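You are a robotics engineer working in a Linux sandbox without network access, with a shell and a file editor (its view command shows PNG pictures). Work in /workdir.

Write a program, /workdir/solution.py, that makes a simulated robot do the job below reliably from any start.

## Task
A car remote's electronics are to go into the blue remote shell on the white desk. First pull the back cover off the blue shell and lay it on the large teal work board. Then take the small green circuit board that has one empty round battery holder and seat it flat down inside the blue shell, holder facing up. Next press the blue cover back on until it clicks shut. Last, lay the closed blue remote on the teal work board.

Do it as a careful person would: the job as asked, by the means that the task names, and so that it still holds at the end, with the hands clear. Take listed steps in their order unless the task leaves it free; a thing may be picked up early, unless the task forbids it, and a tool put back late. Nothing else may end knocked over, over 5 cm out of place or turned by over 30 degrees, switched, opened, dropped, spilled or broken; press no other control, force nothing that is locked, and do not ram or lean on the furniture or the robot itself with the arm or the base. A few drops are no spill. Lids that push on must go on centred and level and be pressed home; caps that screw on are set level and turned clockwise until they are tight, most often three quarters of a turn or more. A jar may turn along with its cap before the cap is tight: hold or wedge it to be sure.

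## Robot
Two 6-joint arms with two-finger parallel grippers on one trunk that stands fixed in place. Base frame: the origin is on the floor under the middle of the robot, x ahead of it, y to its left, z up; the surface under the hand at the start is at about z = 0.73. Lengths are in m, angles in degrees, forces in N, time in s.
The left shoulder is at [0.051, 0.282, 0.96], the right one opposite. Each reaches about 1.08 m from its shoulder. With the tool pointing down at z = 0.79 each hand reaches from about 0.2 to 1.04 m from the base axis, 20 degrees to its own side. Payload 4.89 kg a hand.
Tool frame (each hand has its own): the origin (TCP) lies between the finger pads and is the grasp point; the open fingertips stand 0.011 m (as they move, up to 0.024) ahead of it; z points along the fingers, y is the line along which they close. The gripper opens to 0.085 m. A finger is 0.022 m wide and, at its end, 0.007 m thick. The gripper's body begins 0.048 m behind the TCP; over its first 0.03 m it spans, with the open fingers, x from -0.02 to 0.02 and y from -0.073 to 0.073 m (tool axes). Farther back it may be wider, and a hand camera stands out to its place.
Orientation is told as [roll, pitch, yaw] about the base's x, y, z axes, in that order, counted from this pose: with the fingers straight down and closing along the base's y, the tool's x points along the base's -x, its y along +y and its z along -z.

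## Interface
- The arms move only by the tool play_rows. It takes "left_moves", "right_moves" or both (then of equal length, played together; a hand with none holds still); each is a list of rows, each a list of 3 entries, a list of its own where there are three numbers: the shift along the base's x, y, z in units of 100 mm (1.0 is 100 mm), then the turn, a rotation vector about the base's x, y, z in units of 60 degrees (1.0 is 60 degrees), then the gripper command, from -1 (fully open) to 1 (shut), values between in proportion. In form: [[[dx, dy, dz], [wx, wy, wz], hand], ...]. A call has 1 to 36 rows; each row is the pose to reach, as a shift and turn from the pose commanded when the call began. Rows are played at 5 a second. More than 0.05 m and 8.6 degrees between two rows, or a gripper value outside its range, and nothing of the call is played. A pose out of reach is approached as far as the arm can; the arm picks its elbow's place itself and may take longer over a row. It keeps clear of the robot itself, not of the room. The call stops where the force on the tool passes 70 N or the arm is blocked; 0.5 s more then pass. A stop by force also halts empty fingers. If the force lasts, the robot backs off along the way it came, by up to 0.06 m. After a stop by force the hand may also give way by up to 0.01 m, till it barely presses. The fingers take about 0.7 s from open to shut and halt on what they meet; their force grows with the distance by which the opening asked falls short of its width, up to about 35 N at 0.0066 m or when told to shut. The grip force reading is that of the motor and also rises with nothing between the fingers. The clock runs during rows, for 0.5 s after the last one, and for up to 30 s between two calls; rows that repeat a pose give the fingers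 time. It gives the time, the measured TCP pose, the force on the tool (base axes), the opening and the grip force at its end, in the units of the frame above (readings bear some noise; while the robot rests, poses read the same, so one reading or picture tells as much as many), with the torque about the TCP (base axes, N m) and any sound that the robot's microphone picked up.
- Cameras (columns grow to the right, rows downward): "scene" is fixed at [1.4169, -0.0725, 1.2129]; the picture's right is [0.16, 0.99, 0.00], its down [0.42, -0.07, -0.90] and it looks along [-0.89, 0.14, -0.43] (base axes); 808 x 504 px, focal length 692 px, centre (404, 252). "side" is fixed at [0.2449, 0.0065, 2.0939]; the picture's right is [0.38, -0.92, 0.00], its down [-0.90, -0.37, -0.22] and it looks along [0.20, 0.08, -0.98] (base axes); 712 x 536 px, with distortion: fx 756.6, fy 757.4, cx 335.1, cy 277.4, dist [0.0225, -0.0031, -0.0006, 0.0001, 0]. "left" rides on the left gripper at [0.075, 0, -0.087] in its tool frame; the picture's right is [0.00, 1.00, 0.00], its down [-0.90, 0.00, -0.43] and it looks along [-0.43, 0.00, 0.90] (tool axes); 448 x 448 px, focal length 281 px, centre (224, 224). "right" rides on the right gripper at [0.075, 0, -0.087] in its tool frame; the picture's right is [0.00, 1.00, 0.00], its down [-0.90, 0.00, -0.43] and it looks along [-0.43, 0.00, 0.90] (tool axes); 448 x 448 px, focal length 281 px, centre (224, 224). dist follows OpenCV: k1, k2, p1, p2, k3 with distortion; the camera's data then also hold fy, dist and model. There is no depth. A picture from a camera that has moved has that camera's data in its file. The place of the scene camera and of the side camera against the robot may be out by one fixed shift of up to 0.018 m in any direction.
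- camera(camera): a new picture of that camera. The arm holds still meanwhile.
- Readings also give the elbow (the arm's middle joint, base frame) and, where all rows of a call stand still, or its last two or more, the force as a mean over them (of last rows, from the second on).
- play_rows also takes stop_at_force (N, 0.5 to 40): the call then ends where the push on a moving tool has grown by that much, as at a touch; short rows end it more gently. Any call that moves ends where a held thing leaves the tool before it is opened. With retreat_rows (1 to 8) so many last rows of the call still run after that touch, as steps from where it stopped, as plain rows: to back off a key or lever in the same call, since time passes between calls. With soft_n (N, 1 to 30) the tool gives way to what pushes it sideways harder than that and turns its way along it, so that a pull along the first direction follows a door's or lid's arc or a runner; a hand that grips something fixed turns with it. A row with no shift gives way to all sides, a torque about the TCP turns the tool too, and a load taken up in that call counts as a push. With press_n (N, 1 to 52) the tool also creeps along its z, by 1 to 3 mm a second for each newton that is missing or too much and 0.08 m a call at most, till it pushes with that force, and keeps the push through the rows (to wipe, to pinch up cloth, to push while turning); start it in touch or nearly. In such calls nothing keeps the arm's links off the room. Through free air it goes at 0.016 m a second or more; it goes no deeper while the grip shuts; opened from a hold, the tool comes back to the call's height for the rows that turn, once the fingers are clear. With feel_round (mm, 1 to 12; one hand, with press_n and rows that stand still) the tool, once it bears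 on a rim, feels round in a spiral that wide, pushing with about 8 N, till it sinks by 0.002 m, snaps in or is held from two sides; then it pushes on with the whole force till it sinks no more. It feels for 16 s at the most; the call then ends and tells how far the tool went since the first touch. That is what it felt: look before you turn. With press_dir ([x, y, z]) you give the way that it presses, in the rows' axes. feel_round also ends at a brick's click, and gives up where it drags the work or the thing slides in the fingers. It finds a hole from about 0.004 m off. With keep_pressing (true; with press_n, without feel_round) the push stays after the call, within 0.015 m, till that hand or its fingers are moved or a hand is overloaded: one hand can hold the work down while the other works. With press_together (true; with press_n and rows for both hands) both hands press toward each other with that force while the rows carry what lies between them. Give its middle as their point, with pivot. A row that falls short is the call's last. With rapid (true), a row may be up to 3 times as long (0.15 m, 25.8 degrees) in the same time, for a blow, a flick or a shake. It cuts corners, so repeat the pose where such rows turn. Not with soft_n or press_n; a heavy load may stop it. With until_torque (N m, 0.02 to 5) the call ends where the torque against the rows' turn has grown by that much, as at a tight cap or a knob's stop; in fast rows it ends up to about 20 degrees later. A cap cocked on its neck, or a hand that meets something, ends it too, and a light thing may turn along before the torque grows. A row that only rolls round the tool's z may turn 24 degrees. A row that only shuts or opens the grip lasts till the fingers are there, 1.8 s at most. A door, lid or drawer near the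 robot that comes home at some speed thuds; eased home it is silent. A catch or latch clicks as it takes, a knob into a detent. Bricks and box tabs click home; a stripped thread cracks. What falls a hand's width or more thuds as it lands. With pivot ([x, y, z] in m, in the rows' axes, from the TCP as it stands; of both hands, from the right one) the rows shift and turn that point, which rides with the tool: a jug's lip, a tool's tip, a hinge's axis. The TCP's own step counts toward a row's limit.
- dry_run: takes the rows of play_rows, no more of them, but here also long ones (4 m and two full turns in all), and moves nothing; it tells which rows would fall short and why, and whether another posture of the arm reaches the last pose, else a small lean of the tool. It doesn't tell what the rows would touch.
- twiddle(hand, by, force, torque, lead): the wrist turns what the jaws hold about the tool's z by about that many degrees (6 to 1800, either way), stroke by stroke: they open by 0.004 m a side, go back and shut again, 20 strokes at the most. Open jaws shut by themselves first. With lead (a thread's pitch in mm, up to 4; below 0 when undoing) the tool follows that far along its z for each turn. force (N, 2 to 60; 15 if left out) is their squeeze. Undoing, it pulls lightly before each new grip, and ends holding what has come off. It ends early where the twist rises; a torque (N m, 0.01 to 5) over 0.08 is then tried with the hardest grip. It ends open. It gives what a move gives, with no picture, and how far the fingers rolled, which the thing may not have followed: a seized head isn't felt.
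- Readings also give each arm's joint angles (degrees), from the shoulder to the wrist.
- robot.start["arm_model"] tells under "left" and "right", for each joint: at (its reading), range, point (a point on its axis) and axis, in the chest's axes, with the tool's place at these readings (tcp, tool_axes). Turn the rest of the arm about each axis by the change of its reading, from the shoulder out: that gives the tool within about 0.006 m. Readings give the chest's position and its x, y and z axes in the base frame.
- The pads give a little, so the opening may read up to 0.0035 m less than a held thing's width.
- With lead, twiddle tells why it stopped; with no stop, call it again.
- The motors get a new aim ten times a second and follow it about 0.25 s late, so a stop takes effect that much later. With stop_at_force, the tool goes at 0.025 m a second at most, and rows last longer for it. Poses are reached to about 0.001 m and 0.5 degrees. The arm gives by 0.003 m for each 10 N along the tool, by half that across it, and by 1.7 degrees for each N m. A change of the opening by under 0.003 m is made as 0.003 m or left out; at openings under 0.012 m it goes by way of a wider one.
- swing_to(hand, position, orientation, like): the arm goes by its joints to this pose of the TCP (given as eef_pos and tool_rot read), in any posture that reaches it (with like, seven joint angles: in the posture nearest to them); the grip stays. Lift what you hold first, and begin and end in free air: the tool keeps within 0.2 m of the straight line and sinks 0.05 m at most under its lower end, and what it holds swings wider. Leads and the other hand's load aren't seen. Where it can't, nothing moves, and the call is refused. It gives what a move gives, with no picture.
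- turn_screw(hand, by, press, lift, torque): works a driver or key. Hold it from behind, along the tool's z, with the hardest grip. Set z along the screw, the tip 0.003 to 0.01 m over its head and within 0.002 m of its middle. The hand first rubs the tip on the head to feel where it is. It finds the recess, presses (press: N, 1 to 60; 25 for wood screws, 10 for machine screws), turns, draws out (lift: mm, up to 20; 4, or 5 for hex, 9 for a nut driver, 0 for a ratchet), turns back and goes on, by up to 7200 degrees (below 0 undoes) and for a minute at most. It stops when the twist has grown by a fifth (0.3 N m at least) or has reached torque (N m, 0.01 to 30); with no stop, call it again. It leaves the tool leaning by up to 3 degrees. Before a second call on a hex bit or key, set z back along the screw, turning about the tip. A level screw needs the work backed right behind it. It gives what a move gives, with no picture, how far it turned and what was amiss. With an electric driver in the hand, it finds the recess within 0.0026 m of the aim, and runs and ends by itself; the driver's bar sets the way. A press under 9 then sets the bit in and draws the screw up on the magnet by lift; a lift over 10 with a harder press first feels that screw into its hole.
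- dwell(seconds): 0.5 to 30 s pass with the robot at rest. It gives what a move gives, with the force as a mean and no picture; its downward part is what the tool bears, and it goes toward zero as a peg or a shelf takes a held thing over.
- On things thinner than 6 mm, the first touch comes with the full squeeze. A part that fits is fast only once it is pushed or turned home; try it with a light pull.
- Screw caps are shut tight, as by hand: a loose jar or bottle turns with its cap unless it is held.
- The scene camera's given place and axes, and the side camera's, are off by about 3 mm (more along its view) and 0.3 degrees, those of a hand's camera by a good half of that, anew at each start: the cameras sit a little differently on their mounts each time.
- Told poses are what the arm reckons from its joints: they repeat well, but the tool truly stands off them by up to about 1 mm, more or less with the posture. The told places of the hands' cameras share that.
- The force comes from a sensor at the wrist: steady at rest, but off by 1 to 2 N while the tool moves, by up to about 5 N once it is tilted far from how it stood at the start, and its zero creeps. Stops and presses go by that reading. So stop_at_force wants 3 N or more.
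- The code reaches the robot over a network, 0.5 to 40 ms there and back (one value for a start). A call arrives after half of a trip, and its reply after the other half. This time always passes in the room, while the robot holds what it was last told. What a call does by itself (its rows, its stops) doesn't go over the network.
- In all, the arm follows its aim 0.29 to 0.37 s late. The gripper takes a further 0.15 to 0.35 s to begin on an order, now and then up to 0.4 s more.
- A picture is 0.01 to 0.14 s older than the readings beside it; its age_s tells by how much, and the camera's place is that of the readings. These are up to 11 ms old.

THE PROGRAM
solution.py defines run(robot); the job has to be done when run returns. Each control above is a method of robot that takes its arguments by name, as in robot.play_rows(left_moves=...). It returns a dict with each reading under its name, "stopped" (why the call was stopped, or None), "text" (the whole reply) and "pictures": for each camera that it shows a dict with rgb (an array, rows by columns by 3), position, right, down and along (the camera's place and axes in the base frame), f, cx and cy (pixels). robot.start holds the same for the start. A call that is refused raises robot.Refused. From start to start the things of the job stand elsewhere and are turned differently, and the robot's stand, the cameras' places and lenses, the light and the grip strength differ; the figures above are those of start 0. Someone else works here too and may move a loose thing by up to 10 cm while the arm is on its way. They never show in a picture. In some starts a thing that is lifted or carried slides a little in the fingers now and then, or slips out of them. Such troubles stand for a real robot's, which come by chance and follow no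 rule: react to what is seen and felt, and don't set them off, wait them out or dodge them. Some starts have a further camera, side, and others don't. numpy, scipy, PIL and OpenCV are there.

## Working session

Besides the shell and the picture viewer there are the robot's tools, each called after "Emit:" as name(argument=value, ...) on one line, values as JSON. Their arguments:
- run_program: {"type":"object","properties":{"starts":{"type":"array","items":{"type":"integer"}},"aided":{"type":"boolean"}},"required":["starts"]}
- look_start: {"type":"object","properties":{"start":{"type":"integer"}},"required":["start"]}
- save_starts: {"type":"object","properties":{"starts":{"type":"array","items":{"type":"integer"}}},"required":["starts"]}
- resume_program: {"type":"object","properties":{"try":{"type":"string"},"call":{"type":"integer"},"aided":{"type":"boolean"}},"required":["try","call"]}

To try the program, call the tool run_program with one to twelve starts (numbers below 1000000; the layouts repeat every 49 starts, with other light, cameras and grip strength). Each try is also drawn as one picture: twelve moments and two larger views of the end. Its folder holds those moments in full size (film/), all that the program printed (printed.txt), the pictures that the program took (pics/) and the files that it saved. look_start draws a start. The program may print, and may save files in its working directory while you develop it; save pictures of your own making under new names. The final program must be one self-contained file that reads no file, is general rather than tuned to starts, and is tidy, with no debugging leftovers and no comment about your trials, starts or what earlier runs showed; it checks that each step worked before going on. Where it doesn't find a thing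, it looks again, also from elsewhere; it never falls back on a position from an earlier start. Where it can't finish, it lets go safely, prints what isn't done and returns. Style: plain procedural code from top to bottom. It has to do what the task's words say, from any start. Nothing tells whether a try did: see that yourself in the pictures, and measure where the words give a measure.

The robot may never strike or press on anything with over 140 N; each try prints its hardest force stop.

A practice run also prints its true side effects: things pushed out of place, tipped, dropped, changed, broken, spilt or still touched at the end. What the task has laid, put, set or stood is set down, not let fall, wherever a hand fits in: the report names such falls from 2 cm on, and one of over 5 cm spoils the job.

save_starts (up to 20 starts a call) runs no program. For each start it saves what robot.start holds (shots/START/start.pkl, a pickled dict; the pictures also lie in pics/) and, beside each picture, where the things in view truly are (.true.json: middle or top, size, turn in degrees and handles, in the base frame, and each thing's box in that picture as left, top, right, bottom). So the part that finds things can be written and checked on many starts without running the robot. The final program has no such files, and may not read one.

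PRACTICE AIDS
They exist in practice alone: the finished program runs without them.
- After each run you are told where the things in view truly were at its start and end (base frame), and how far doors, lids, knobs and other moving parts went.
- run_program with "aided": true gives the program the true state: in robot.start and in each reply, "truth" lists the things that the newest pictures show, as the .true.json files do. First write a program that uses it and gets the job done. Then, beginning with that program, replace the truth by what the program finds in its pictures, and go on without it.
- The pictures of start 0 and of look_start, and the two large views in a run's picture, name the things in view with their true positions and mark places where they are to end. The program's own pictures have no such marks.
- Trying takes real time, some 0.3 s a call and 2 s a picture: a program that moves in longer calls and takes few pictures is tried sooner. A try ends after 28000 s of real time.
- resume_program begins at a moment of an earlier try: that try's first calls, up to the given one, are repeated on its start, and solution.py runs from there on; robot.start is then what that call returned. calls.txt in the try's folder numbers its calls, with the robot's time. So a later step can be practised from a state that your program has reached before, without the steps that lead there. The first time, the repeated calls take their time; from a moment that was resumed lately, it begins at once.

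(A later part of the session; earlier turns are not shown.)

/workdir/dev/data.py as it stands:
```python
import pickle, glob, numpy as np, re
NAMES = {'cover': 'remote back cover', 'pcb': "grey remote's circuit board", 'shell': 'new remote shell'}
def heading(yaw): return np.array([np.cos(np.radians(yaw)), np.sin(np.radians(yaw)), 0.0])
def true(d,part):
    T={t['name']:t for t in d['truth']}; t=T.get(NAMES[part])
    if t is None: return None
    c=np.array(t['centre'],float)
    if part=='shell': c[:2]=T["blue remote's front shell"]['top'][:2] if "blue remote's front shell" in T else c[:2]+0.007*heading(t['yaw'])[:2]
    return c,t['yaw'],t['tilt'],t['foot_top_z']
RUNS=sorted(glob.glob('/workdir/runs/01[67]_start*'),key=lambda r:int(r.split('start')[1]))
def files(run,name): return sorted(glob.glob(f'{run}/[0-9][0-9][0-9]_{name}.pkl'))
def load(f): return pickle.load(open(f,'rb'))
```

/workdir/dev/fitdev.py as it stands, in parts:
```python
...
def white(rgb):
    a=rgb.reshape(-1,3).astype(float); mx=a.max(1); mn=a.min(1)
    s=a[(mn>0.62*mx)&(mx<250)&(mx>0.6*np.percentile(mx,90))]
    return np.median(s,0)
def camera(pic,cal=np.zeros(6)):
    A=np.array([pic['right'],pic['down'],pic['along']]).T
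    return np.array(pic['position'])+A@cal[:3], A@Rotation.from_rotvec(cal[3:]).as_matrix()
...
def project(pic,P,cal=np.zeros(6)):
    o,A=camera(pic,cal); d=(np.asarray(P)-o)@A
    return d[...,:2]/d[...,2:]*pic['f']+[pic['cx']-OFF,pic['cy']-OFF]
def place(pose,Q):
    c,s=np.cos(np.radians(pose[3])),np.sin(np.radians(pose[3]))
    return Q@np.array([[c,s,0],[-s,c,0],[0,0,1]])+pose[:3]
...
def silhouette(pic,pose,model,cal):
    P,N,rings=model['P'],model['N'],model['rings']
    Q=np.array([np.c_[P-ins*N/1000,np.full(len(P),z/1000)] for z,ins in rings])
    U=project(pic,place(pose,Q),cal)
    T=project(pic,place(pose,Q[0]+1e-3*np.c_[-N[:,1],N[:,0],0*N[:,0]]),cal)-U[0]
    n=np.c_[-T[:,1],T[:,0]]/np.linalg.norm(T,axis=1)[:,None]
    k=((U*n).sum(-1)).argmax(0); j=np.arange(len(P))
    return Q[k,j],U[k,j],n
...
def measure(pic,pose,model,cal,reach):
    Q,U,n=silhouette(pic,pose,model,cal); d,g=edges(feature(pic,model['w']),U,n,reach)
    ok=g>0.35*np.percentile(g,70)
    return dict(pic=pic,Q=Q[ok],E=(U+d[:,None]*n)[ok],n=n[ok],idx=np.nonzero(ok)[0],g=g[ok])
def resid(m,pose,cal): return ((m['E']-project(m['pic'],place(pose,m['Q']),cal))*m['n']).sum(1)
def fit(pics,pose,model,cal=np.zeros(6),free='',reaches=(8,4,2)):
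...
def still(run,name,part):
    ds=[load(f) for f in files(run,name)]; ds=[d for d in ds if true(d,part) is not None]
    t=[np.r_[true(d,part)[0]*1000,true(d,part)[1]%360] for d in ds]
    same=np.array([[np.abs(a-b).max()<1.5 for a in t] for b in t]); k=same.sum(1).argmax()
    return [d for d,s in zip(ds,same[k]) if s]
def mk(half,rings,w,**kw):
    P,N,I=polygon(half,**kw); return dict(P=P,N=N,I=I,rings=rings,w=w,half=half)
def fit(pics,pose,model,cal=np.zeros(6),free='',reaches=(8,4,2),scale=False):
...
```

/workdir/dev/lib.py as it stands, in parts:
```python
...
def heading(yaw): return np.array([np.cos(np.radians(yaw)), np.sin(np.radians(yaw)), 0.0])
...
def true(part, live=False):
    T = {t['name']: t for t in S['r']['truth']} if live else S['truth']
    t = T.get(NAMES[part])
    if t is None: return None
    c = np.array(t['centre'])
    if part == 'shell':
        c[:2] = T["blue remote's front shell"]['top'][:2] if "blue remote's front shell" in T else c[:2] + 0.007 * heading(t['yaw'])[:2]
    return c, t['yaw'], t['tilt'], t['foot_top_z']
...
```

View /workdir/dev/v.png

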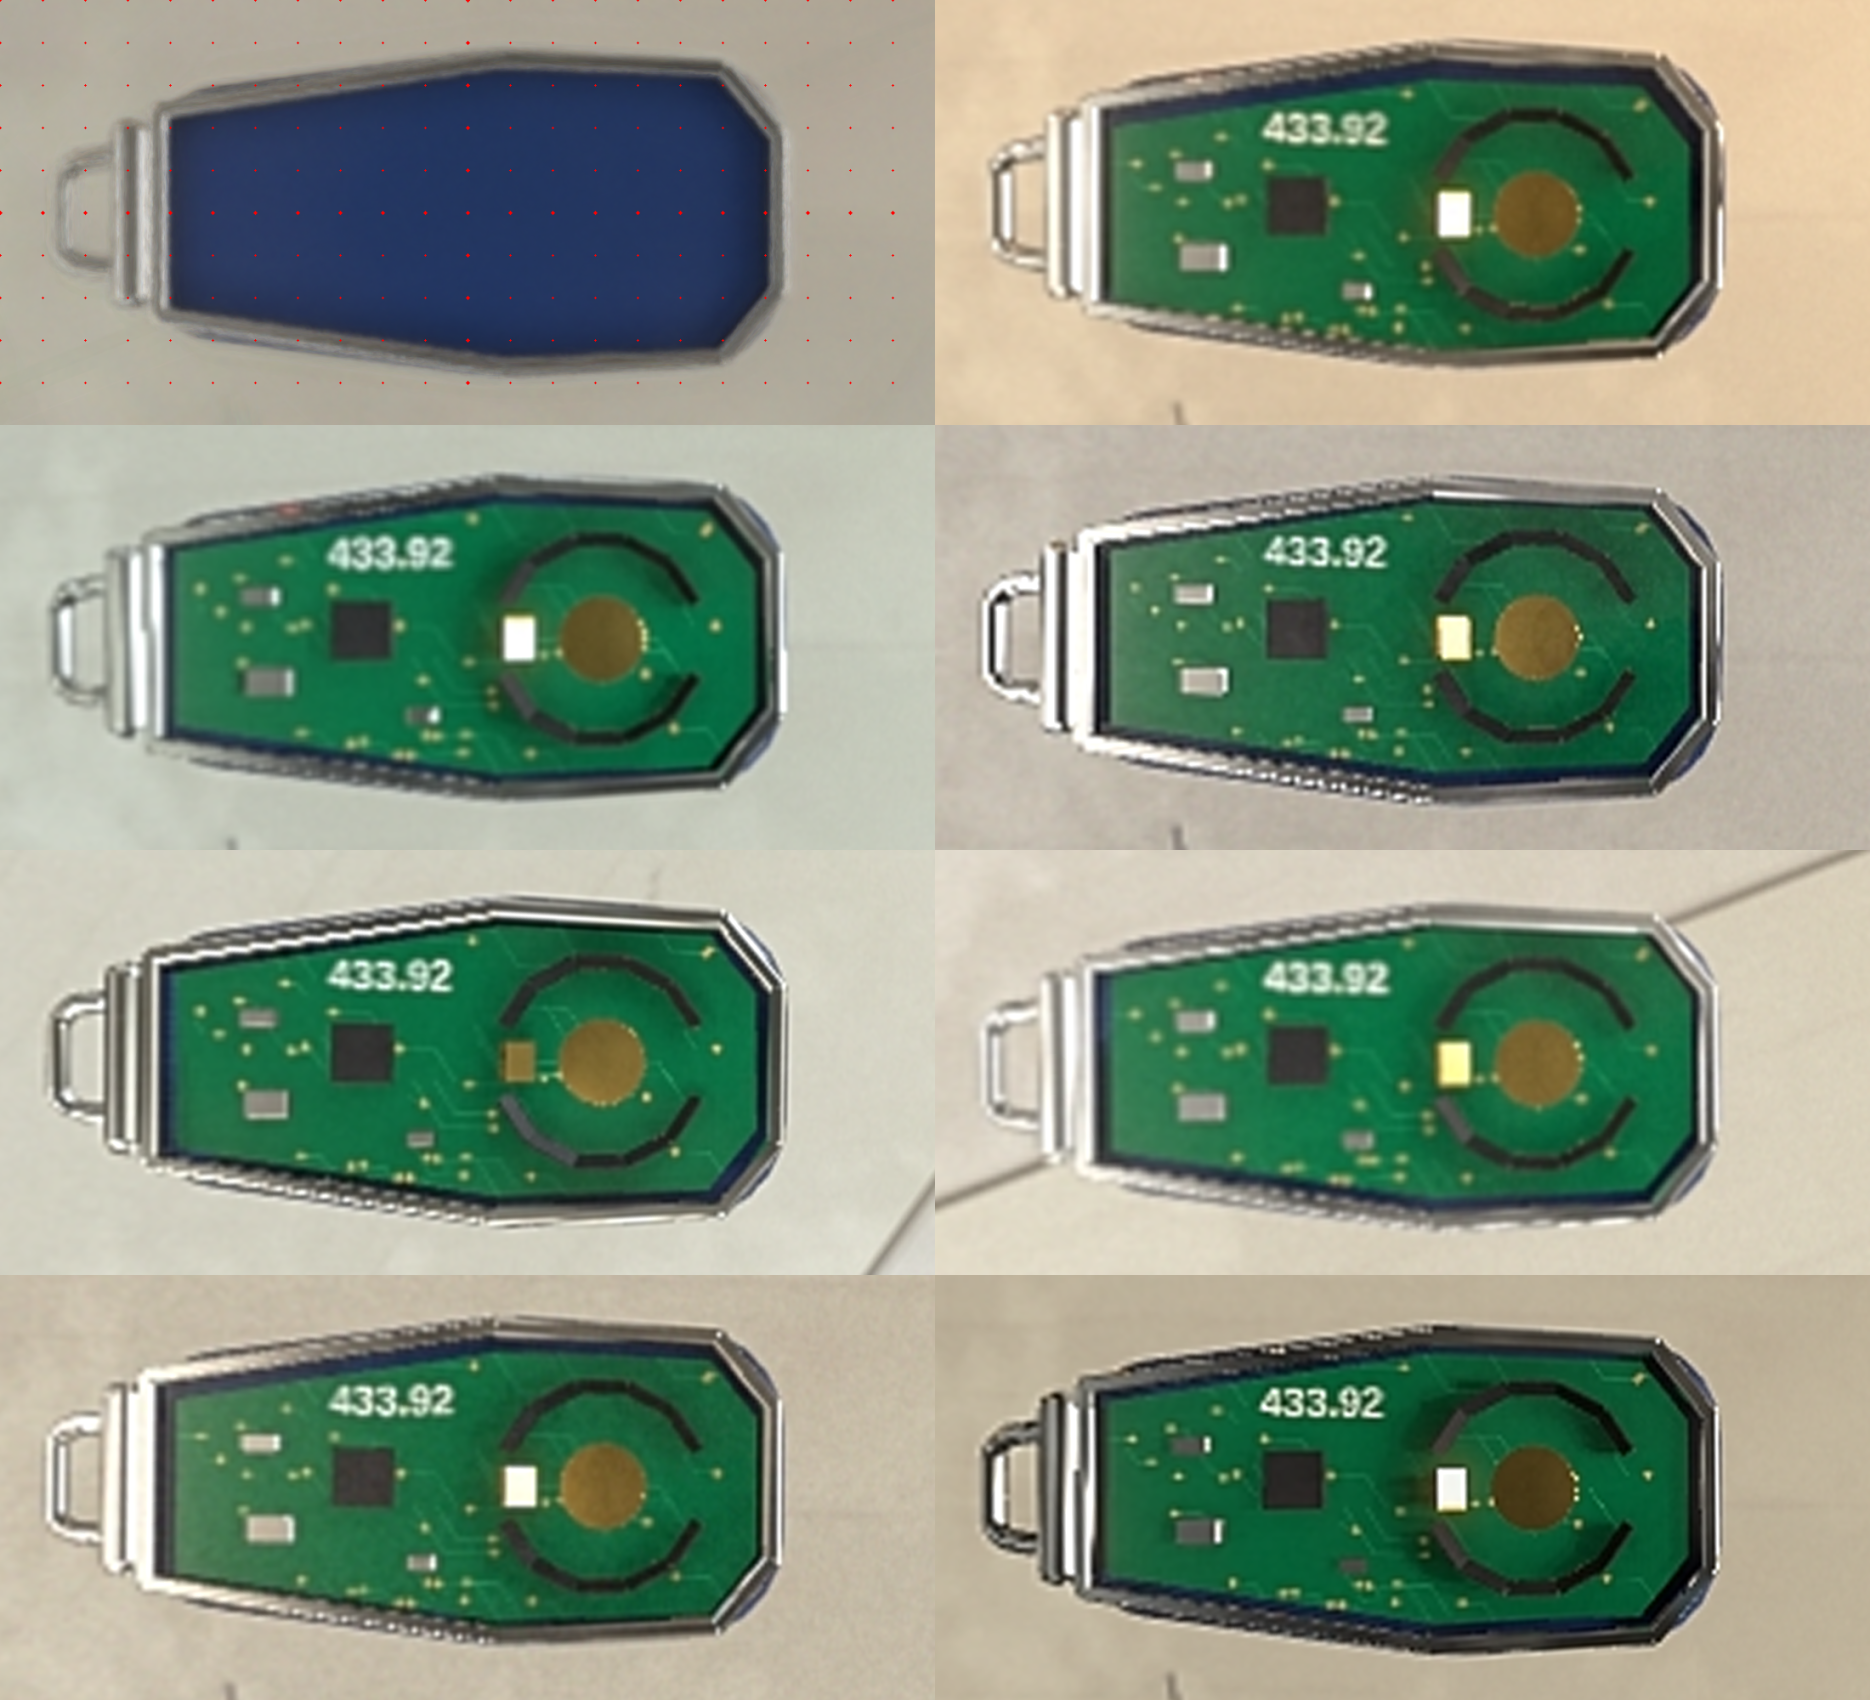

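```bash
cd /workdir/dev; cat > f5.py <<'EOF'
from fitdev import *
import pickle
CAL=pickle.load(open('calR.pkl','rb'))
M=mk([(-35,11.1),(3.8,16.9),(29,16),(35,9)],[(7.9,0)],(-0.5,-0.5,1.0))
ims=[]
for run in RUNS:
    ds=still(run,'shell','shell'); ds=[d for d in ds if d['hand']=='right']; t=true(ds[0],'shell'); p0=np.r_[t[0][:2],0.730,t[1]]
    pics=[d['pic'] for d in ds]; cal=CAL[run]
    pose,cal,ms=fit(pics,p0,M,cal)
    row=[]
    for i in (1,6,8):
        p=pics[i]; im=cv2.resize(np.ascontiguousarray(p['rgb']),None,fx=4,fy=4,interpolation=cv2.INTER_CUBIC)
        Q,U,n=silhouette(p,pose,M,cal)
        for u in U: cv2.circle(im,tuple(((u+0.5)*4-0.5).round().astype(int)),1,(255,0,0),-1)
        for u in ms[i]['E']: cv2.circle(im,tuple(((u+0.5)*4-0.5).round().astype(int)),1,(255,255,0),-1)
        c=(U.mean(0)+0.5)*4; d=project(p,place(pose,np.array([[0.03,0,0.008],[-0.03,0,0.008]])),cal); a=np.degrees(np.arctan2(*(d[0]-d[1])[::-1]))
        W=cv2.getRotationMatrix2D(tuple(c),a,1); W[:,2]+=np.array([330,165])-c
        row.append(cv2.warpAffine(im,W,(660,330)))
    ims.append(np.hstack(row))
cv2.imwrite('v.png',np.vstack([ims[k] for k in (0,1,5,7,8,11)])[...,::-1])
EOF
python3 f5.py
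```

```text
(no output)
```

View /workdir/dev/v.png

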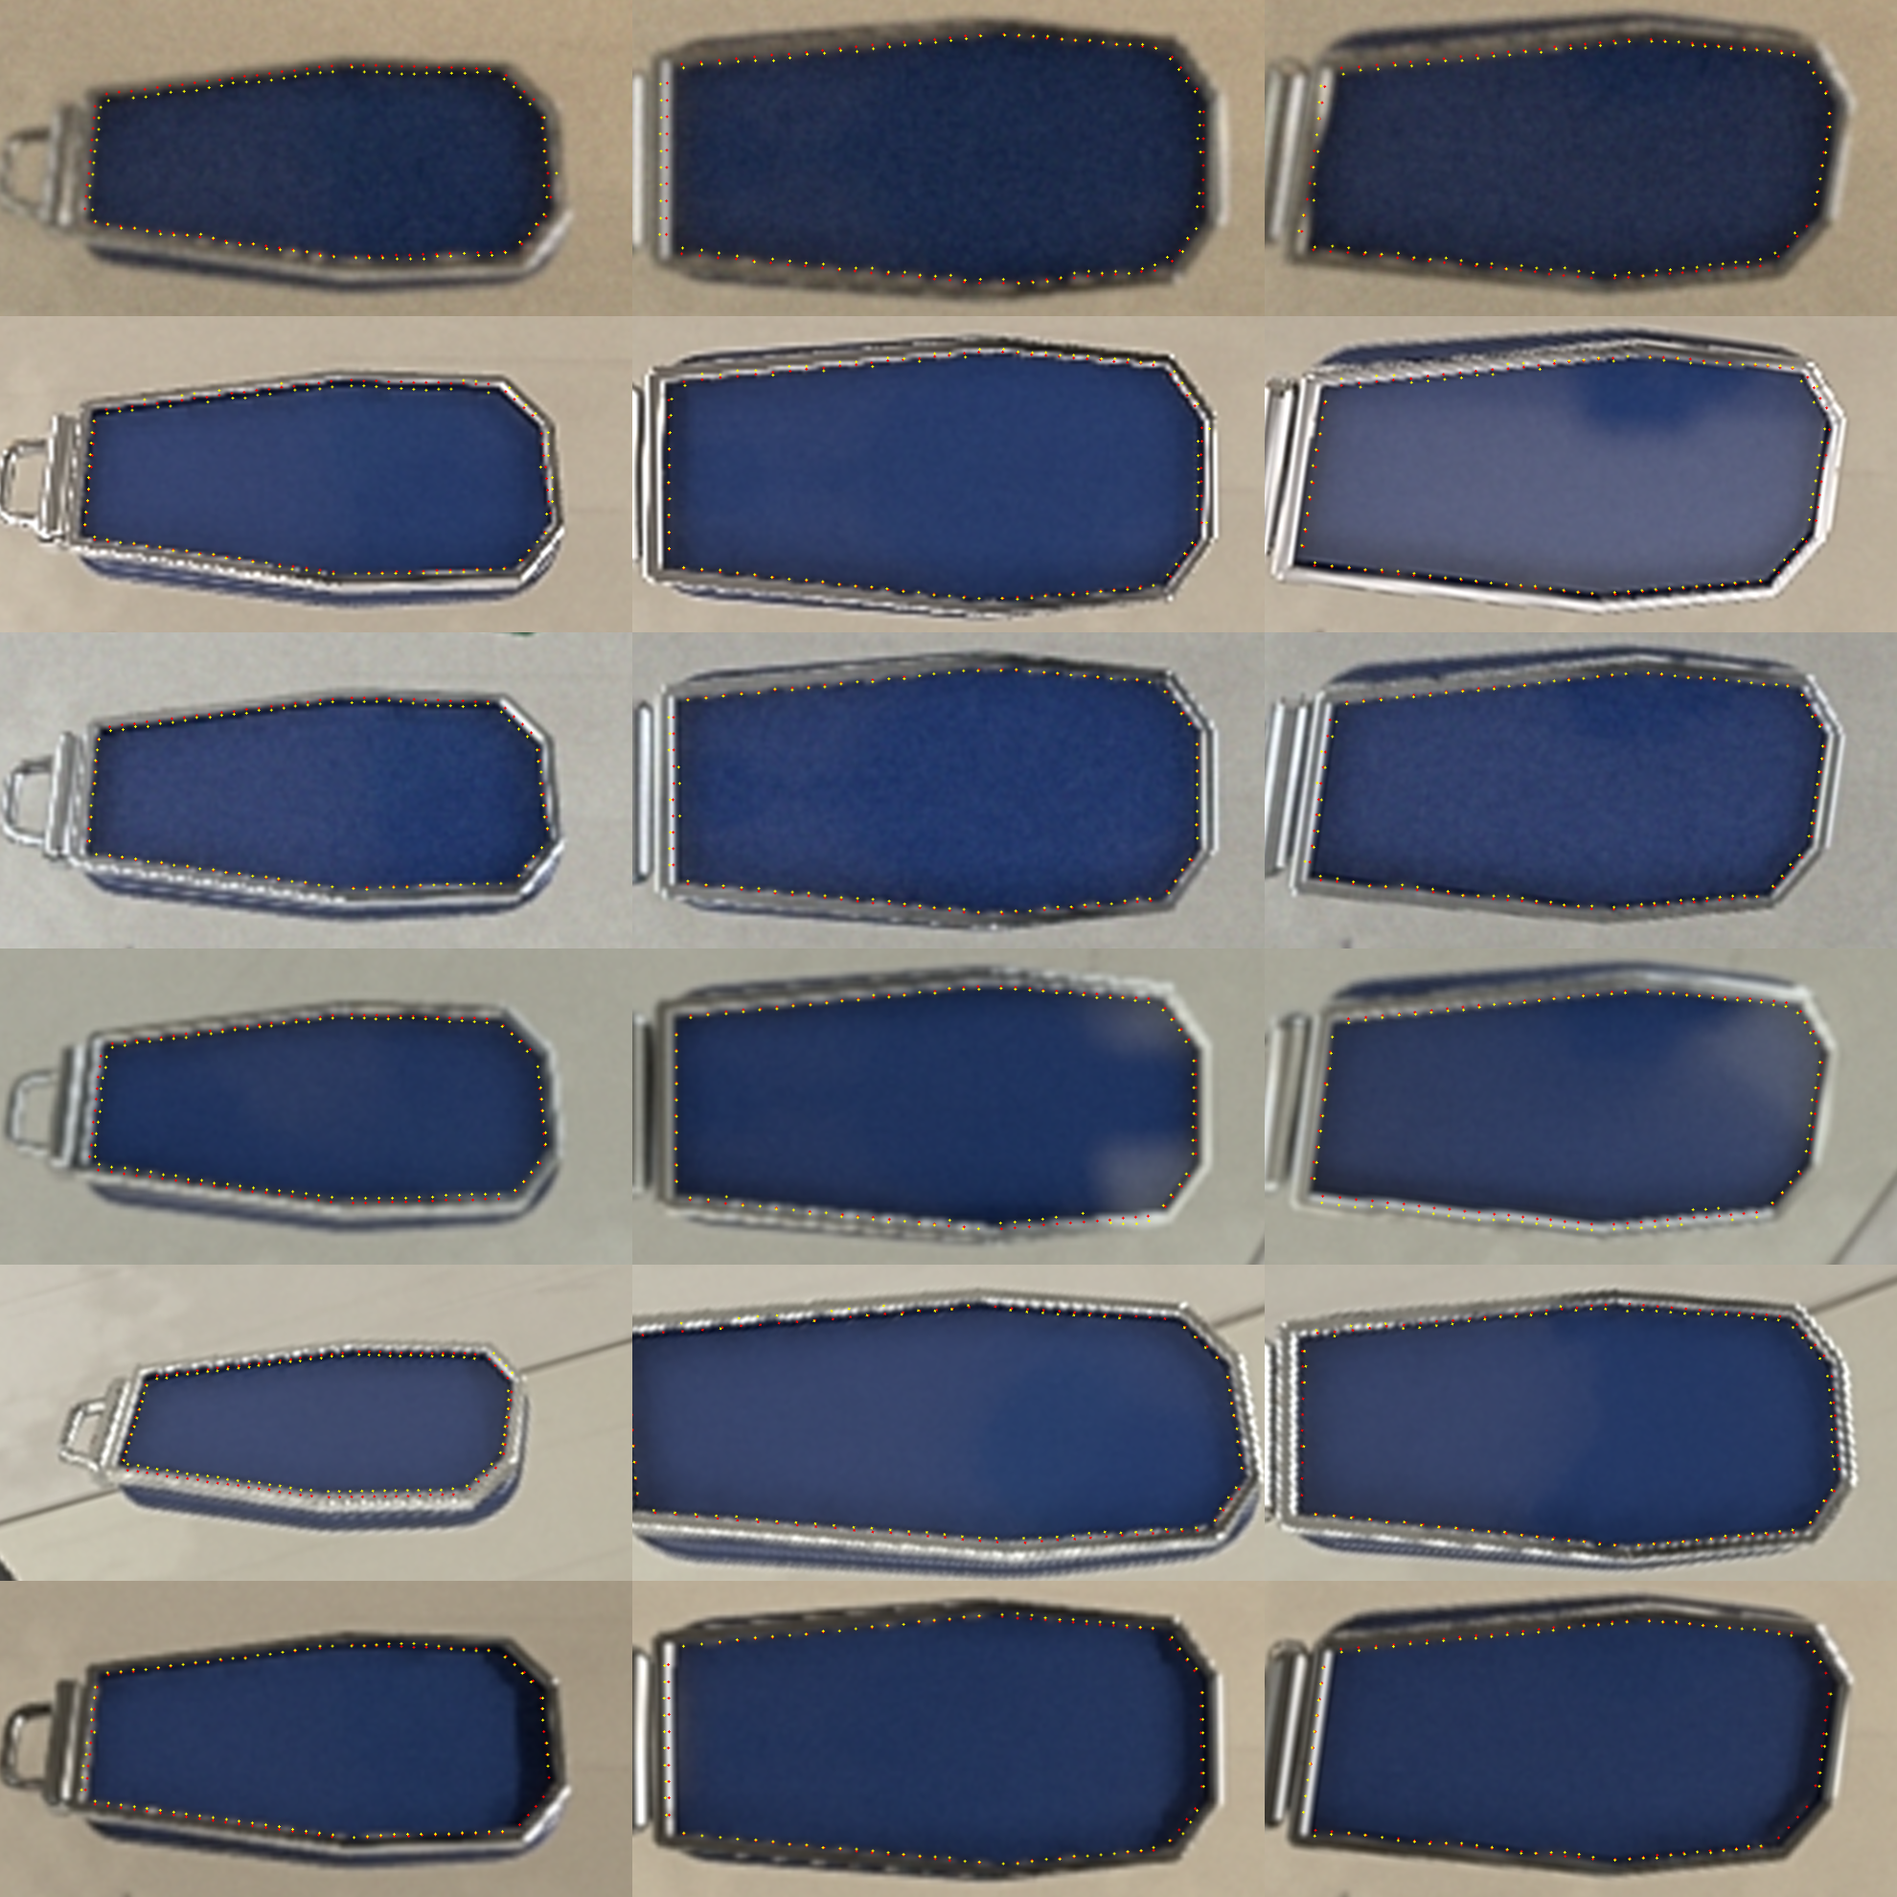

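```bash
cd /workdir/dev; cat >> fitdev.py <<'EOF'
def feature(pic,w):
    if 'wb' not in pic: pic['wb']=pic['rgb']/white(pic['rgb'])
    if callable(w): 
        if w not in pic: pic[w]=w(pic['wb'])
        return pic[w]
    return pic['wb']@np.array(w)
EOF
cat > f6.py <<'EOF'
from fitdev import *
import pickle
CAL=pickle.load(open('calR.pkl','rb')); CL,PF=pickle.load(open('calL.pkl','rb'))
D={}
for run in RUNS:
    ds=[d for d in still(run,'shell','shell') if d['hand']=='right']; t=true(ds[0],'shell')
    D['e'+run[-2:]]=([d['pic'] for d in ds],np.r_[t[0][:2],0.730,t[1]],CAL[run])
    if run in CL: D['f'+run[-2:]]=([d['pic'] for d in still(run,'filled','shell') if d['hand']=='left'],PF[run],CL[run])
FE={'R':lambda a:-a[...,0],'logR':lambda a:-np.log(a[...,0]+0.1),'logRG':lambda a:-np.log(a[...,:2].mean(-1)+0.05),'RG':lambda a:-a[...,:2].mean(-1),
 'sqrtmin':lambda a:-np.sqrt(a.min(-1)),'sat':lambda a:1-(a.min(-1)+0.02)/(a.max(-1)+0.02),'mix':lambda a:-a.min(-1)+0.5*a.max(-1)}
for name,w in FE.items():
  M=mk([(-35.2,11.3),(3.8,17.1),(29.2,16.2),(35.2,9.2)],[(7.9,0)],w)
  for kind in 'ef':
    E=[];Z=[];B=[];R=[]
    for k,(pics,p0,cal) in D.items():
        if k[0]!=kind: continue
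        pose,cal,ms=fit(pics,p0,M,cal,free='z',reaches=(3,2,1.5))
        r=[resid(m,pose,cal)-m['bias'] for m in ms]
        R.append([np.median(np.concatenate([x[M['I'][m['idx']]==i] for x,m in zip(r,ms)])) for i in range(8)])
        Z.append(pose[2]*1e3-730); B.append(ms[0]['bias']); pose[2]=0.730
        for p in pics:
            e=fit([p],pose,M,cal,reaches=(2.5,1.5))[0]-pose
            E.append([1e3*e[:3]@heading(pose[3]),1e3*e[:3]@heading(pose[3]+90),e[3]])
    E=np.array(E)
    print(name,kind,'rms',E.std(0),'p95',np.percentile(np.abs(E),95,axis=0),'z %.2f+-%.2f bias %.2f'%(np.mean(Z),np.std(Z),np.mean(B)),np.mean(R,0))
EOF
time python3 f6.py
```

```text
R e rms [0.33 0.42 0.67] p95 [0.69 0.83 0.97] z 0.49+-0.48 bias -0.14 [-0.12  0.08  0.03  0.29 -0.04  0.01 -0.11  0.16]
R f rms [0.39 0.27 0.42] p95 [0.85 0.6  1.11] z 0.94+-0.21 bias -0.15 [-0.11 -0.09 -0.2   0.31 -0.12 -0.08 -0.07  0.24]
logR e rms [0.26 0.33 0.34] p95 [0.45 0.76 0.82] z 0.71+-0.28 bias -0.43 [-0.08 -0.05 -0.04  0.32 -0.18 -0.07 -0.07  0.19]
logR f rms [0.4  0.3  0.27] p95 [0.83 0.66 0.59] z 1.05+-0.21 bias -0.34 [-0.08 -0.1  -0.09  0.36 -0.1  -0.11 -0.06  0.29]
logRG e rms [0.25 0.33 0.37] p95 [0.45 0.72 0.85] z 0.62+-0.24 bias -0.38 [-0.08 -0.05 -0.07  0.32 -0.17 -0.08 -0.07  0.19]
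logRG f rms [0.39 0.25 0.33] p95 [0.79 0.51 0.76] z 0.98+-0.22 bias -0.24 [-0.09 -0.07 -0.13  0.33 -0.12 -0.08 -0.05  0.26]
RG e rms [0.33 0.43 0.71] p95 [0.68 0.81 1.15] z 0.45+-0.52 bias -0.11 [-0.12  0.09 -0.01  0.28 -0.06 -0.01 -0.1   0.14]
RG f rms [0.37 0.27 0.43] p95 [0.86 0.6  1.17] z 0.87+-0.19 bias -0.06 [-0.12 -0.05 -0.27  0.28 -0.1  -0.05 -0.06  0.2 ]
sqrtmin e rms [0.42 0.41 0.36] p95 [0.57 0.78 0.78] z 0.60+-0.26 bias -0.34 [-0.09 -0.05 -0.05  0.33 -0.13 -0.07 -0.08  0.19]
sqrtmin f rms [0.41 0.28 0.36] p95 [0.84 0.61 0.8 ] z 1.05+-0.23 bias -0.31 [-0.09 -0.1  -0.1   0.36 -0.1  -0.1  -0.06  0.29]
sat e rms [0.21 0.3  0.16] p95 [0.37 0.59 0.34] z 0.49+-0.31 bias -0.61 [-0.04 -0.   -0.05  0.23 -0.21  0.   -0.02  0.08]
sat f rms [0.34 0.33 0.37] p95 [0.67 0.62 0.42] z 0.90+-0.25 bias -0.66 [-0.05 -0.04  0.    0.21 -0.17 -0.04 -0.01  0.19]
mix e rms [0.36 0.4  0.37] p95 [0.55 0.9  0.66] z 0.76+-0.43 bias -0.33 [-0.1  -0.08  0.06  0.4  -0.08 -0.08 -0.09  0.22]
mix f rms [0.44 0.29 0.29] p95 [0.87 0.63 0.59] z 1.06+-0.25 bias -0.31 [-0.11 -0.12 -0.12  0.39 -0.11 -0.12 -0.07  0.32]
real	0m45.194s
user	0m59.245s
sys	0m3.125s
```

```bash
cd /workdir/dev; cat > f7.py <<'EOF'
from fitdev import *
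import pickle
CAL=pickle.load(open('calR.pkl','rb')); CL,PF=pickle.load(open('calL.pkl','rb'))
D={}
for run in RUNS:
    ds=[d for d in still(run,'shell','shell') if d['hand']=='right']; t=true(ds[0],'shell')
    D['e'+run[-2:]]=([d['pic'] for d in ds],np.r_[t[0][:2],0.730,t[1]],CAL[run])
    if run in CL: D['f'+run[-2:]]=([d['pic'] for d in still(run,'filled','shell') if d['hand']=='left'],PF[run],CL[run])
    ds=still(run,'pcb','pcb'); t=true(ds[0],'pcb'); D['p'+run[-2:]]=([d['pic'] for d in ds],np.r_[t[0][:2],0.730,t[1]],CAL[run])
    if run in CL: D['q'+run[-2:]]=D['f'+run[-2:]]
def ev(name,M,kind,show=False):
    E=[];Z=[];B=[];R=[]
    for k,(pics,p0,cal) in D.items():
        if k[0]!=kind: continue
        pose,cal,ms=fit(pics,p0,M,cal,reaches=(3,2,1.5))
        r=[resid(m,pose,cal)-m['bias'] for m in ms]
        R.append([np.median(np.concatenate([x[M['I'][m['idx']]==i] for x,m in zip(r,ms)])) for i in range(8)])
        B.append(ms[0]['bias']); EE=[]
        for p in pics[:10]:
            e=fit([p],pose,M,cal,reaches=(2.5,1.5))[0]-pose
            EE.append([1e3*e[:3]@heading(pose[3]),1e3*e[:3]@heading(pose[3]+90),e[3]])
        E+=EE
        if show: print(k,np.array(EE).T[0],np.array(EE).T[1])
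    E=np.array(E)
    print(name,kind,'rms',E.std(0),'p95',np.percentile(np.abs(E),95,axis=0),'bias %.2f'%(np.mean(B)),np.mean(R,0))
    return E
half=[(-33.9,10),(3.5,15.5),(28,14.55),(33.5,8)]
ev('pcb',mk(half,[(0,0),(1.2,0)],(-0.8,1,-0.2)),'p',True)
Q=ev('pcb',mk(half,[(7.2,0)],(-0.2,1,-0.8)),'q',True)
for c in (0.02,0.1):
    w=lambda a,c=c:1-(a.min(-1)+c)/(a.max(-1)+c)
    ev('sat',mk([(-35.0,11.05),(3.8,16.85),(29,15.9),(35.0,9.1)],[(8.4,0)],w),'e',c==0.02)
    F=ev('sat',mk([(-35.0,11.05),(3.8,16.85),(29,15.9),(35.0,9.1)],[(8.8,0)],w),'f',c==0.02); print((F-Q).std(0))
w=lambda a:-np.log(a[...,:2].mean(-1)+0.05)
F=ev('log',mk([(-35.2,11.2),(3.8,17),(29.1,16),(35.2,9.1)],[(8.8,0)],w),'f');print((F-Q).std(0))
EOF
time python3 f7.py
```

```text
pt0 [-0.12 -0.07  0.34  0.27 -0.13 -0.35 -0.09 -0.12  0.74  0.02] [-0.09  0.44  0.08  0.01 -0.05 -0.01 -0.06  0.06 -0.05 -0.  ]
pt1 [ 0.08  0.02  0.13 -0.08 -0.18  0.06  0.14  0.07 -0.14 -0.11] [ 0.02 -0.05  0.02  0.07  0.05  0.04 -0.25 -0.23  0.02  0.03]
pt2 [ 0.11  0.04 -0.09 -0.16  0.02  0.02 -0.1   0.05  0.09 -0.2 ] [-0.08  0.07 -0.13  0.14 -0.08  0.25 -0.04  0.06  0.05  0.06]
pt3 [-0.05 -0.07  0.08 -0.39  0.05  0.24 -0.19 -0.01  0.1  -0.03] [ 0.05  0.02 -0.02 -0.1   0.04  0.1  -0.02 -0.19  0.01 -0.  ]
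pt5 [ 0.18  0.07 -0.08  0.13 -0.08  0.03  0.05 -0.02 -0.18  0.02] [ 0.08 -0.03 -0.06 -0.03  0.08 -0.14 -0.    0.06 -0.03  0.02]
p12 [ 0.04 -0.12  0.1  -0.04 -0.1  -0.01 -0.09  0.02 -0.02  0.06] [-0.    0.05 -0.02 -0.01 -0.01 -0.    0.11  0.09 -0.05 -0.07]
p17 [-0.06  0.26  0.09 -0.01  0.04 -0.19 -0.11  0.04 -0.08 -0.03] [-0.03 -0.13  0.01 -0.1   0.07 -0.    0.11 -0.07  0.04 -0.04]
p21 [ 0.07 -0.16  0.    0.08 -0.08  0.04 -0.1   0.09  0.15  0.13] [-0.02  0.06  0.06 -0.12  0.01 -0.03 -0.    0.1  -0.   -0.05]
p33 [ 0.09 -0.1  -0.   -0.03 -0.05  0.12  0.01 -0.06 -0.15  0.07] [ 0.14 -0.1  -0.09  0.02 -0.04 -0.01  0.09 -0.   -0.05 -0.06]
p37 [ 0.04  0.07  0.1  -0.21  0.07  0.09 -0.28  0.09 -0.18  0.06] [-0.03  0.03  0.05  0.03 -0.13  0.02  0.04  0.14 -0.01 -0.09]
p40 [-0.04  0.06  0.09  0.27  0.07  0.04 -0.16  0.09 -0.23 -0.02] [-0.05 -0.    0.02  0.05  0.04 -0.12  0.08  0.05  0.01 -0.08]
p45 [ 0.06  0.07  0.01 -0.11  0.15 -0.15 -0.02 -0.14 -0.03  0.12] [ 0.09  0.28 -0.05 -0.27  0.14  0.11 -0.07 -0.04 -0.01 -0.04]
pcb p rms [0.14 0.09 0.07] p95 [0.27 0.19 0.15] bias -0.31 [-0.06  0.09  0.01 -0.05 -0.04  0.04 -0.03  0.  ]
qt0 [ 0.03 -0.6   0.12  0.22 -0.05 -0.14 -0.16  0.58  0.03 -0.1 ] [-0.1   0.06  0.15  0.22  0.16 -0.24 -0.17 -0.06  0.    0.26]
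qt5 [ 0.14 -0.24 -0.01  0.   -0.06 -0.34  0.07  0.38 -0.12  0.22] [-0.03 -0.11  0.17  0.11  0.12 -0.06 -0.11 -0.02 -0.12  0.03]
q12 [-0.13  0.03 -0.   -0.01 -0.16 -0.16 -0.01  0.41  0.1   0.3 ] [ 0.1   0.03  0.04 -0.13 -0.1  -0.09  0.05  0.09 -0.03  0.  ]
q21 [-0.09 -0.1   0.08  0.05  0.    0.01  0.12  0.08 -0.18  0.02] [-0.03 -0.03  0.02 -0.11  0.17 -0.22  0.22 -0.06 -0.1   0.07]
q33 [-0.08 -0.23 -0.    0.04  0.01  0.06  0.1   0.32  0.01 -0.07] [ 0.01  0.09  0.05 -0.04 -0.03 -0.37  0.04  0.06 -0.11  0.02]
q40 [-0.15 -0.22  0.18 -0.03 -0.08 -0.39  0.32 -0.14  0.21  0.81] [ 0.2  -0.24  0.01  0.07 -0.17 -0.33  0.04 -0.37 -0.07  0.1 ]
q45 [-0.01 -0.22  0.22 -0.1  -0.07  0.04 -0.25  0.21  0.05  0.1 ] [ 0.    0.03 -0.01  0.03  0.03 -0.14 -0.1   0.1  -0.05  0.12]
pcb q rms [0.21 0.13 0.15] p95 [0.4  0.25 0.32] bias 0.59 [-0.07  0.08  0.09 -0.06  0.12  0.05 -0.08  0.03]
et0 [-0.05 -0.34  0.06  0.26  0.11 -0.12 -0.02 -0.04  0.05  0.2 ] [-0.01 -0.71 -0.16 -0.21  0.15  0.34  0.08  0.01  0.2   0.01]
et1 [ 0.01  0.05  0.07 -0.04  0.07 -0.01  0.17 -0.4  -0.15 -0.04] [ 0.2  -0.13 -0.22  0.36 -0.06  0.03  0.02 -0.12  0.06  0.01]
et2 [-0.31 -0.16  0.08  0.07 -0.    0.01 -0.04  0.02  0.05  0.12] [ 0.23  0.28  0.01  0.12 -0.37 -0.28  0.06 -0.17  0.16 -0.16]
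et3 [ 0.17 -0.24 -0.06  0.01  0.36  0.34 -0.04 -0.12 -0.16 -0.2 ] [ 0.01 -0.32  0.17  0.11 -0.14  0.01  0.1   0.13 -0.06 -0.18]
et5 [-0.09 -0.03  0.05  0.08 -0.14  0.18  0.05 -0.01  0.08 -0.15] [ 0.08 -0.05  0.02 -0.16 -0.01  0.28 -0.02  0.15 -0.14 -0.12]
e12 [-0.08 -0.2   0.07 -0.05  0.17  0.11  0.07  0.08 -0.11 -0.03] [ 0.03 -0.41 -0.14 -0.19 -0.13  0.29  0.1   0.16  0.25 -0.11]
e17 [ 0.1   0.13  0.31 -0.12 -0.02  0.07 -0.04 -0.25 -0.13 -0.16] [-0.14  0.06 -0.11 -0.02  0.21 -0.12  0.09  0.06 -0.37  0.35]
e21 [ 0.2   0.26  0.22  0.32 -0.25 -0.07 -0.23 -0.24 -0.13 -0.3 ] [ 0.04 -0.22 -0.22 -0.02  0.05 -0.03  0.14 -0.01  0.13  0.03]
e33 [ 0.07 -0.03  0.16  0.43 -0.23 -0.02 -0.21  0.08 -0.25  0.66] [-0.02  0.29 -0.19 -0.12  0.1  -0.14  0.2   0.21 -0.02  0.63]
e37 [ 0.02  0.   -0.11  0.1   0.16 -0.1  -0.32  0.02  0.06  0.09] [ 0.12  0.03 -0.09  0.01 -0.09 -0.11  0.02  0.09 -0.05  0.06]
e40 [ 0.22  0.09  0.32  0.5   0.14 -0.18 -0.13 -0.04 -0.49 -0.03] [-0.14 -0.23  0.35  0.06  0.16  0.14 -0.11 -0.01  0.06 -0.19]
e45 [-0.09 -0.33 -0.28  0.24  0.1   0.08  0.05  0.    0.27 -0.42] [ 0.17  0.15  0.02 -0.21 -0.11  0.18  0.13 -0.24 -0.   -0.01]
sat e rms [0.19 0.18 0.15] p95 [0.36 0.35 0.3 ] bias -0.17 [-0.01  0.02 -0.03  0.13 -0.22  0.02 -0.01  0.03]
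ft0 [-0.22 -0.31 -0.01  0.2   0.17  0.15 -0.39  0.51 -0.32 -0.15] [-0.06  0.11 -0.   -0.22  0.33  0.03 -0.22  0.08 -0.27  0.55]
ft5 [ 0.24  0.28 -0.13  0.11 -0.15 -0.23  0.1  -0.02 -0.27  0.03] [-0.06 -0.09  0.18  0.08  0.25  0.03 -0.11 -0.06 -0.19 -0.01]
f12 [ 0.01  0.21  0.09 -0.05 -0.21 -0.11  0.25  0.24 -0.15  0.49] [ 0.11  0.1   0.09 -0.01 -0.11 -0.05 -0.01 -1.08 -0.05 -0.09]
f21 [-0.14 -0.03 -0.05  0.25  0.07  0.04  0.23 -0.11 -0.07 -0.06] [-0.04 -0.08  0.09 -0.21  0.29 -0.    0.2  -0.11 -0.   -0.23]
f33 [ 0.13  0.01  0.02  0.26 -0.   -0.03  0.07  0.05 -0.27 -0.22] [ 0.03  0.07 -0.05  0.03  0.08 -0.15 -0.03 -0.01 -0.1  -0.  ]
f40 [-0.07  0.13  0.12 -0.18 -0.18 -0.14  0.15  0.32  0.02  0.4 ] [ 0.14 -0.22 -0.07 -0.11  0.02 -0.1   0.14  0.41 -0.04  0.  ]
f45 [ 0.83  0.2  -0.51 -0.    0.36  0.26 -0.82 -0.11 -0.29 -0.16] [-0.01  0.07  0.02  0.05  0.07 -0.1  -0.07  0.05 -0.07  0.06]
sat f rms [0.25 0.19 0.37] p95 [0.5  0.31 0.4 ] bias -0.22 [-0.02 -0.01  0.02  0.04 -0.18  0.   -0.02  0.12]
[0.26 0.21 0.35]
sat e rms [0.2  0.19 0.15] p95 [0.36 0.35 0.31] bias -0.20 [-0.01  0.03 -0.02  0.12 -0.22  0.02  0.    0.01]
sat f rms [0.32 0.18 0.34] p95 [0.63 0.31 0.41] bias -0.29 [-0.02 -0.01  0.06  0.05 -0.25  0.   -0.01  0.06]
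[0.32 0.2  0.32]
log f rms [0.17 0.22 0.28] p95 [0.32 0.45 0.4 ] bias -0.06 [-0.09  0.03 -0.04  0.15 -0.06  0.   -0.07  0.15]
[0.24 0.23 0.27]
real	0m29.471s
user	0m36.193s
sys	0m2.630s
```

```bash
cd /workdir/dev; cat > f8.py <<'EOF'
from fitdev import *
import pickle
CL,PF=pickle.load(open('calL.pkl','rb'))
half=[(-37.6,7),(-37,10),(-35.2,12.9),(-32.5,14.7),(-29.5,15.4),(2,19.6),(6,19.8),(27,18.6),(30.5,17.8),(33.6,15.8),(36.2,12.6),(37.6,9.2),(37.9,6)]
w=(0.35,-1.35,1.0)
M=mk(half,[(13,0)],w,margin=0.0008)
M0=mk(half,[(9,0.3),(12.5,0),(15,1.2)],w,margin=0.0008)
def strip(x0,x1,y,z):
    S=mk([(x0,y),(x1,y)],[(z,0)],tuple(-np.array(w)),margin=0.001); return S
ST=strip(-29.3,-25.2,11,15.5)
rows=[];O=[]
for kind,name,z0 in (('r','remote',0.730),('c','cover',0.742-0.0073)):
  Z=[]
  for run in CL:
    cal=CL[run]; ds=still(run,name,'cover'); t=true(ds[0],'cover'); p0=np.r_[t[0][:2],z0,t[1]]
    if t[2]>1: continue
    pics=[d['pic'] for d in ds]
    pose,_,ms=fit(pics,p0,M0,cal)
    ps,_,ms=fit(pics,pose,ST,cal,free='z',reaches=(3,2))
    r=[resid(m,ps,cal)-m['bias'] for m in ms]
    print(kind,run[-7:],t[3],(pose-p0)*[1e3,1e3,1e3,1],'strip',1e3*(ps-pose)[:3]@heading(pose[3]),(ps-pose)[2:]*[1e3,1],ms[0]['bias'],np.array([np.median(np.concatenate([x[ST['I'][m['idx']]==i] for x,m in zip(r,ms)])) for i in range(4)]))
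    pose[2]=ps[2]
    for p in pics:
        m=measure(p,pose,M,cal,4); o,_=camera(p,cal); W=place(pose,m['Q']); N=place(np.r_[0,0,0,pose[3]],np.c_[M['N'][m['idx']],np.zeros(len(W))])
        s=((W-o)*N).sum(1)/(o[2]-W[:,2]); k=((project(p,W+1e-3*N,cal)-project(p,W,cal))*m['n']).sum(1)
        rows+=list(zip([kind=='c']*len(s),M['I'][m['idx']],s,resid(m,pose,cal)/k,m['Q'][:,0]))
rows=np.array(rows)
bins=np.arange(-0.8,1.11,0.1)
for c in (0,1):
  for nm,sel in (('wide',rows[:,4]>0.036),('narrow',rows[:,4]<-0.036),('sides',np.abs(rows[:,4])<0.028)):
    a=rows[(rows[:,0]==c)&sel]
    print(c,nm,' '.join('%.1f:%.2f'%(b,np.median(a[np.abs(a[:,2]-b)<0.05,3])) for b in bins if (np.abs(a[:,2]-b)<0.05).sum()>8))
a=rows[(rows[:,2]>0.05)&(rows[:,2]<0.35)]
print(np.array([np.median(a[a[:,1]==i,3]) for i in range(26)]))
EOF
time python3 f8.py
```

```text
r _start0 [0.739, 0.746] [-0.35 -1.22  0.   -0.  ] strip -0.7340531320246948 [-0.28  0.17] 0.39201575101458125 [-0.1  -0.11 -0.04 -0.04]
r _start5 [0.739, 0.746] [-0.05  0.38  0.    0.08] strip -0.6406523582825504 [ 1.08 -0.06] 0.15511865923402382 [ 0.16 -0.04 -0.01  0.03]
r start12 [0.739, 0.746] [-0.07 -0.13  0.    0.06] strip -0.6535036822341914 [ 0.36 -0.13] 0.3657465746338064 [ 0.09 -0.03  0.1  -0.01]
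r start21 [0.739, 0.746] [0.5  1.28 0.   0.37] strip -0.6851227326279533 [ 0.58 -0.06] 0.19006327077845364 [ 0.27 -0.05  0.22 -0.09]
r start33 [0.739, 0.746] [ 0.21 -0.96  0.   -0.04] strip -0.7018597965005496 [ 0.16 -0.06] 0.3177936639563231 [ 0.36 -0.05  0.16 -0.02]
r start40 [0.739, 0.746] [ 0.57 -0.13  0.    0.16] strip -0.7526087633459839 [-0.11  0.13] 0.23152238597442937 [ 0.14 -0.    0.34 -0.11]
r start45 [0.739, 0.746] [-0.19  0.44  0.    0.17] strip -0.9583903310826243 [ 0.93 -0.12] 0.09590797498799661 [-0.08 -0.04  0.   -0.03]
c _start0 [0.742, 0.749] [-0.23 -0.97  0.    0.15] strip -0.7687841022485657 [-0.41  0.01] 0.34129135813875244 [-0.07 -0.07 -0.1   0.04]
c _start5 [0.742, 0.749] [-0.25  0.15  0.   -0.2 ] strip -0.8047981818735505 [-0.54  0.08] 0.07670293350878245 [-0.01 -0.07  0.   -0.06]
c start12 [0.742, 0.749] [ 0.02 -0.43  0.   -0.13] strip -0.5014027837777558 [-0.24 -0.18] 0.28366030961629046 [-0.04 -0.07 -0.04 -0.  ]
c start21 [0.742, 0.749] [0.8  1.5  0.   0.08] strip -0.48744294849368863 [-0.    0.09] 0.2512109924696764 [ 0.01 -0.02 -0.02  0.04]
c start33 [0.742, 0.749] [ 0.9  -1.04  0.    0.17] strip -0.33279412309491857 [ 0.07 -0.05] 0.25043963150411874 [-0.16  0.01 -0.15  0.07]
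c start40 [0.742, 0.749] [0.93 0.31 0.   0.15] strip -0.706728656886138 [-0.92 -0.26] 0.14904468967404713 [-0.12 -0.02 -0.03  0.02]
c start45 [0.742, 0.749] [-0.07  0.45  0.    0.18] strip -1.045257118751851 [-0.64  0.15] 0.11220095824655735 [ 0.01 -0.03 -0.01 -0.07]
0 wide -0.4:0.30 -0.3:-0.19 -0.1:0.61 -0.0:-0.05 0.1:-0.17 0.2:0.01 0.3:0.18 0.4:0.30 0.5:0.50 0.8:1.44 0.9:1.53
0 narrow -0.3:0.19 -0.2:1.04 -0.0:0.95 0.1:0.38 0.2:0.01 0.3:-0.05 0.4:0.13 0.5:0.33 0.6:0.43 0.7:0.84 0.8:0.89 0.9:1.48
0 sides -0.5:-0.58 -0.4:-0.56 -0.3:-0.42 -0.2:-0.65 -0.1:0.08 -0.0:-0.57 0.1:-0.40 0.2:-0.31 0.3:-0.17 0.4:-0.17 0.5:0.01 0.6:-0.19 0.7:0.66 0.8:0.91
1 wide -0.6:1.37 -0.4:1.42 -0.3:0.91 -0.2:0.23 -0.1:0.12 -0.0:-0.01 0.1:-0.14 0.2:0.09 0.3:0.18 0.4:0.23 0.7:0.80
1 narrow -0.3:0.53 -0.2:-0.15 -0.0:0.12 0.1:-0.10 0.2:-0.12 0.3:0.20 0.4:0.28 0.5:0.48 0.6:0.84 0.7:1.07 0.8:1.16 0.9:1.03
1 sides -0.4:-0.19 -0.2:-0.04 -0.1:-0.26 -0.0:-0.26 0.1:-0.15 0.2:0.06 0.3:0.12 0.4:-0.18 0.5:0.12 0.6:0.50
[ 0.02  0.42  0.   -0.02 -0.14 -0.24 -0.24 -0.19 -0.06  0.06 -0.02  0.05  0.13  0.09 -0.03  0.06 -0.13 -0.18 -0.21 -0.21 -0.11  0.07  0.07  0.2  -0.03 -0.11]
real	0m6.333s
user	0m8.849s
sys	0m0.236s
```

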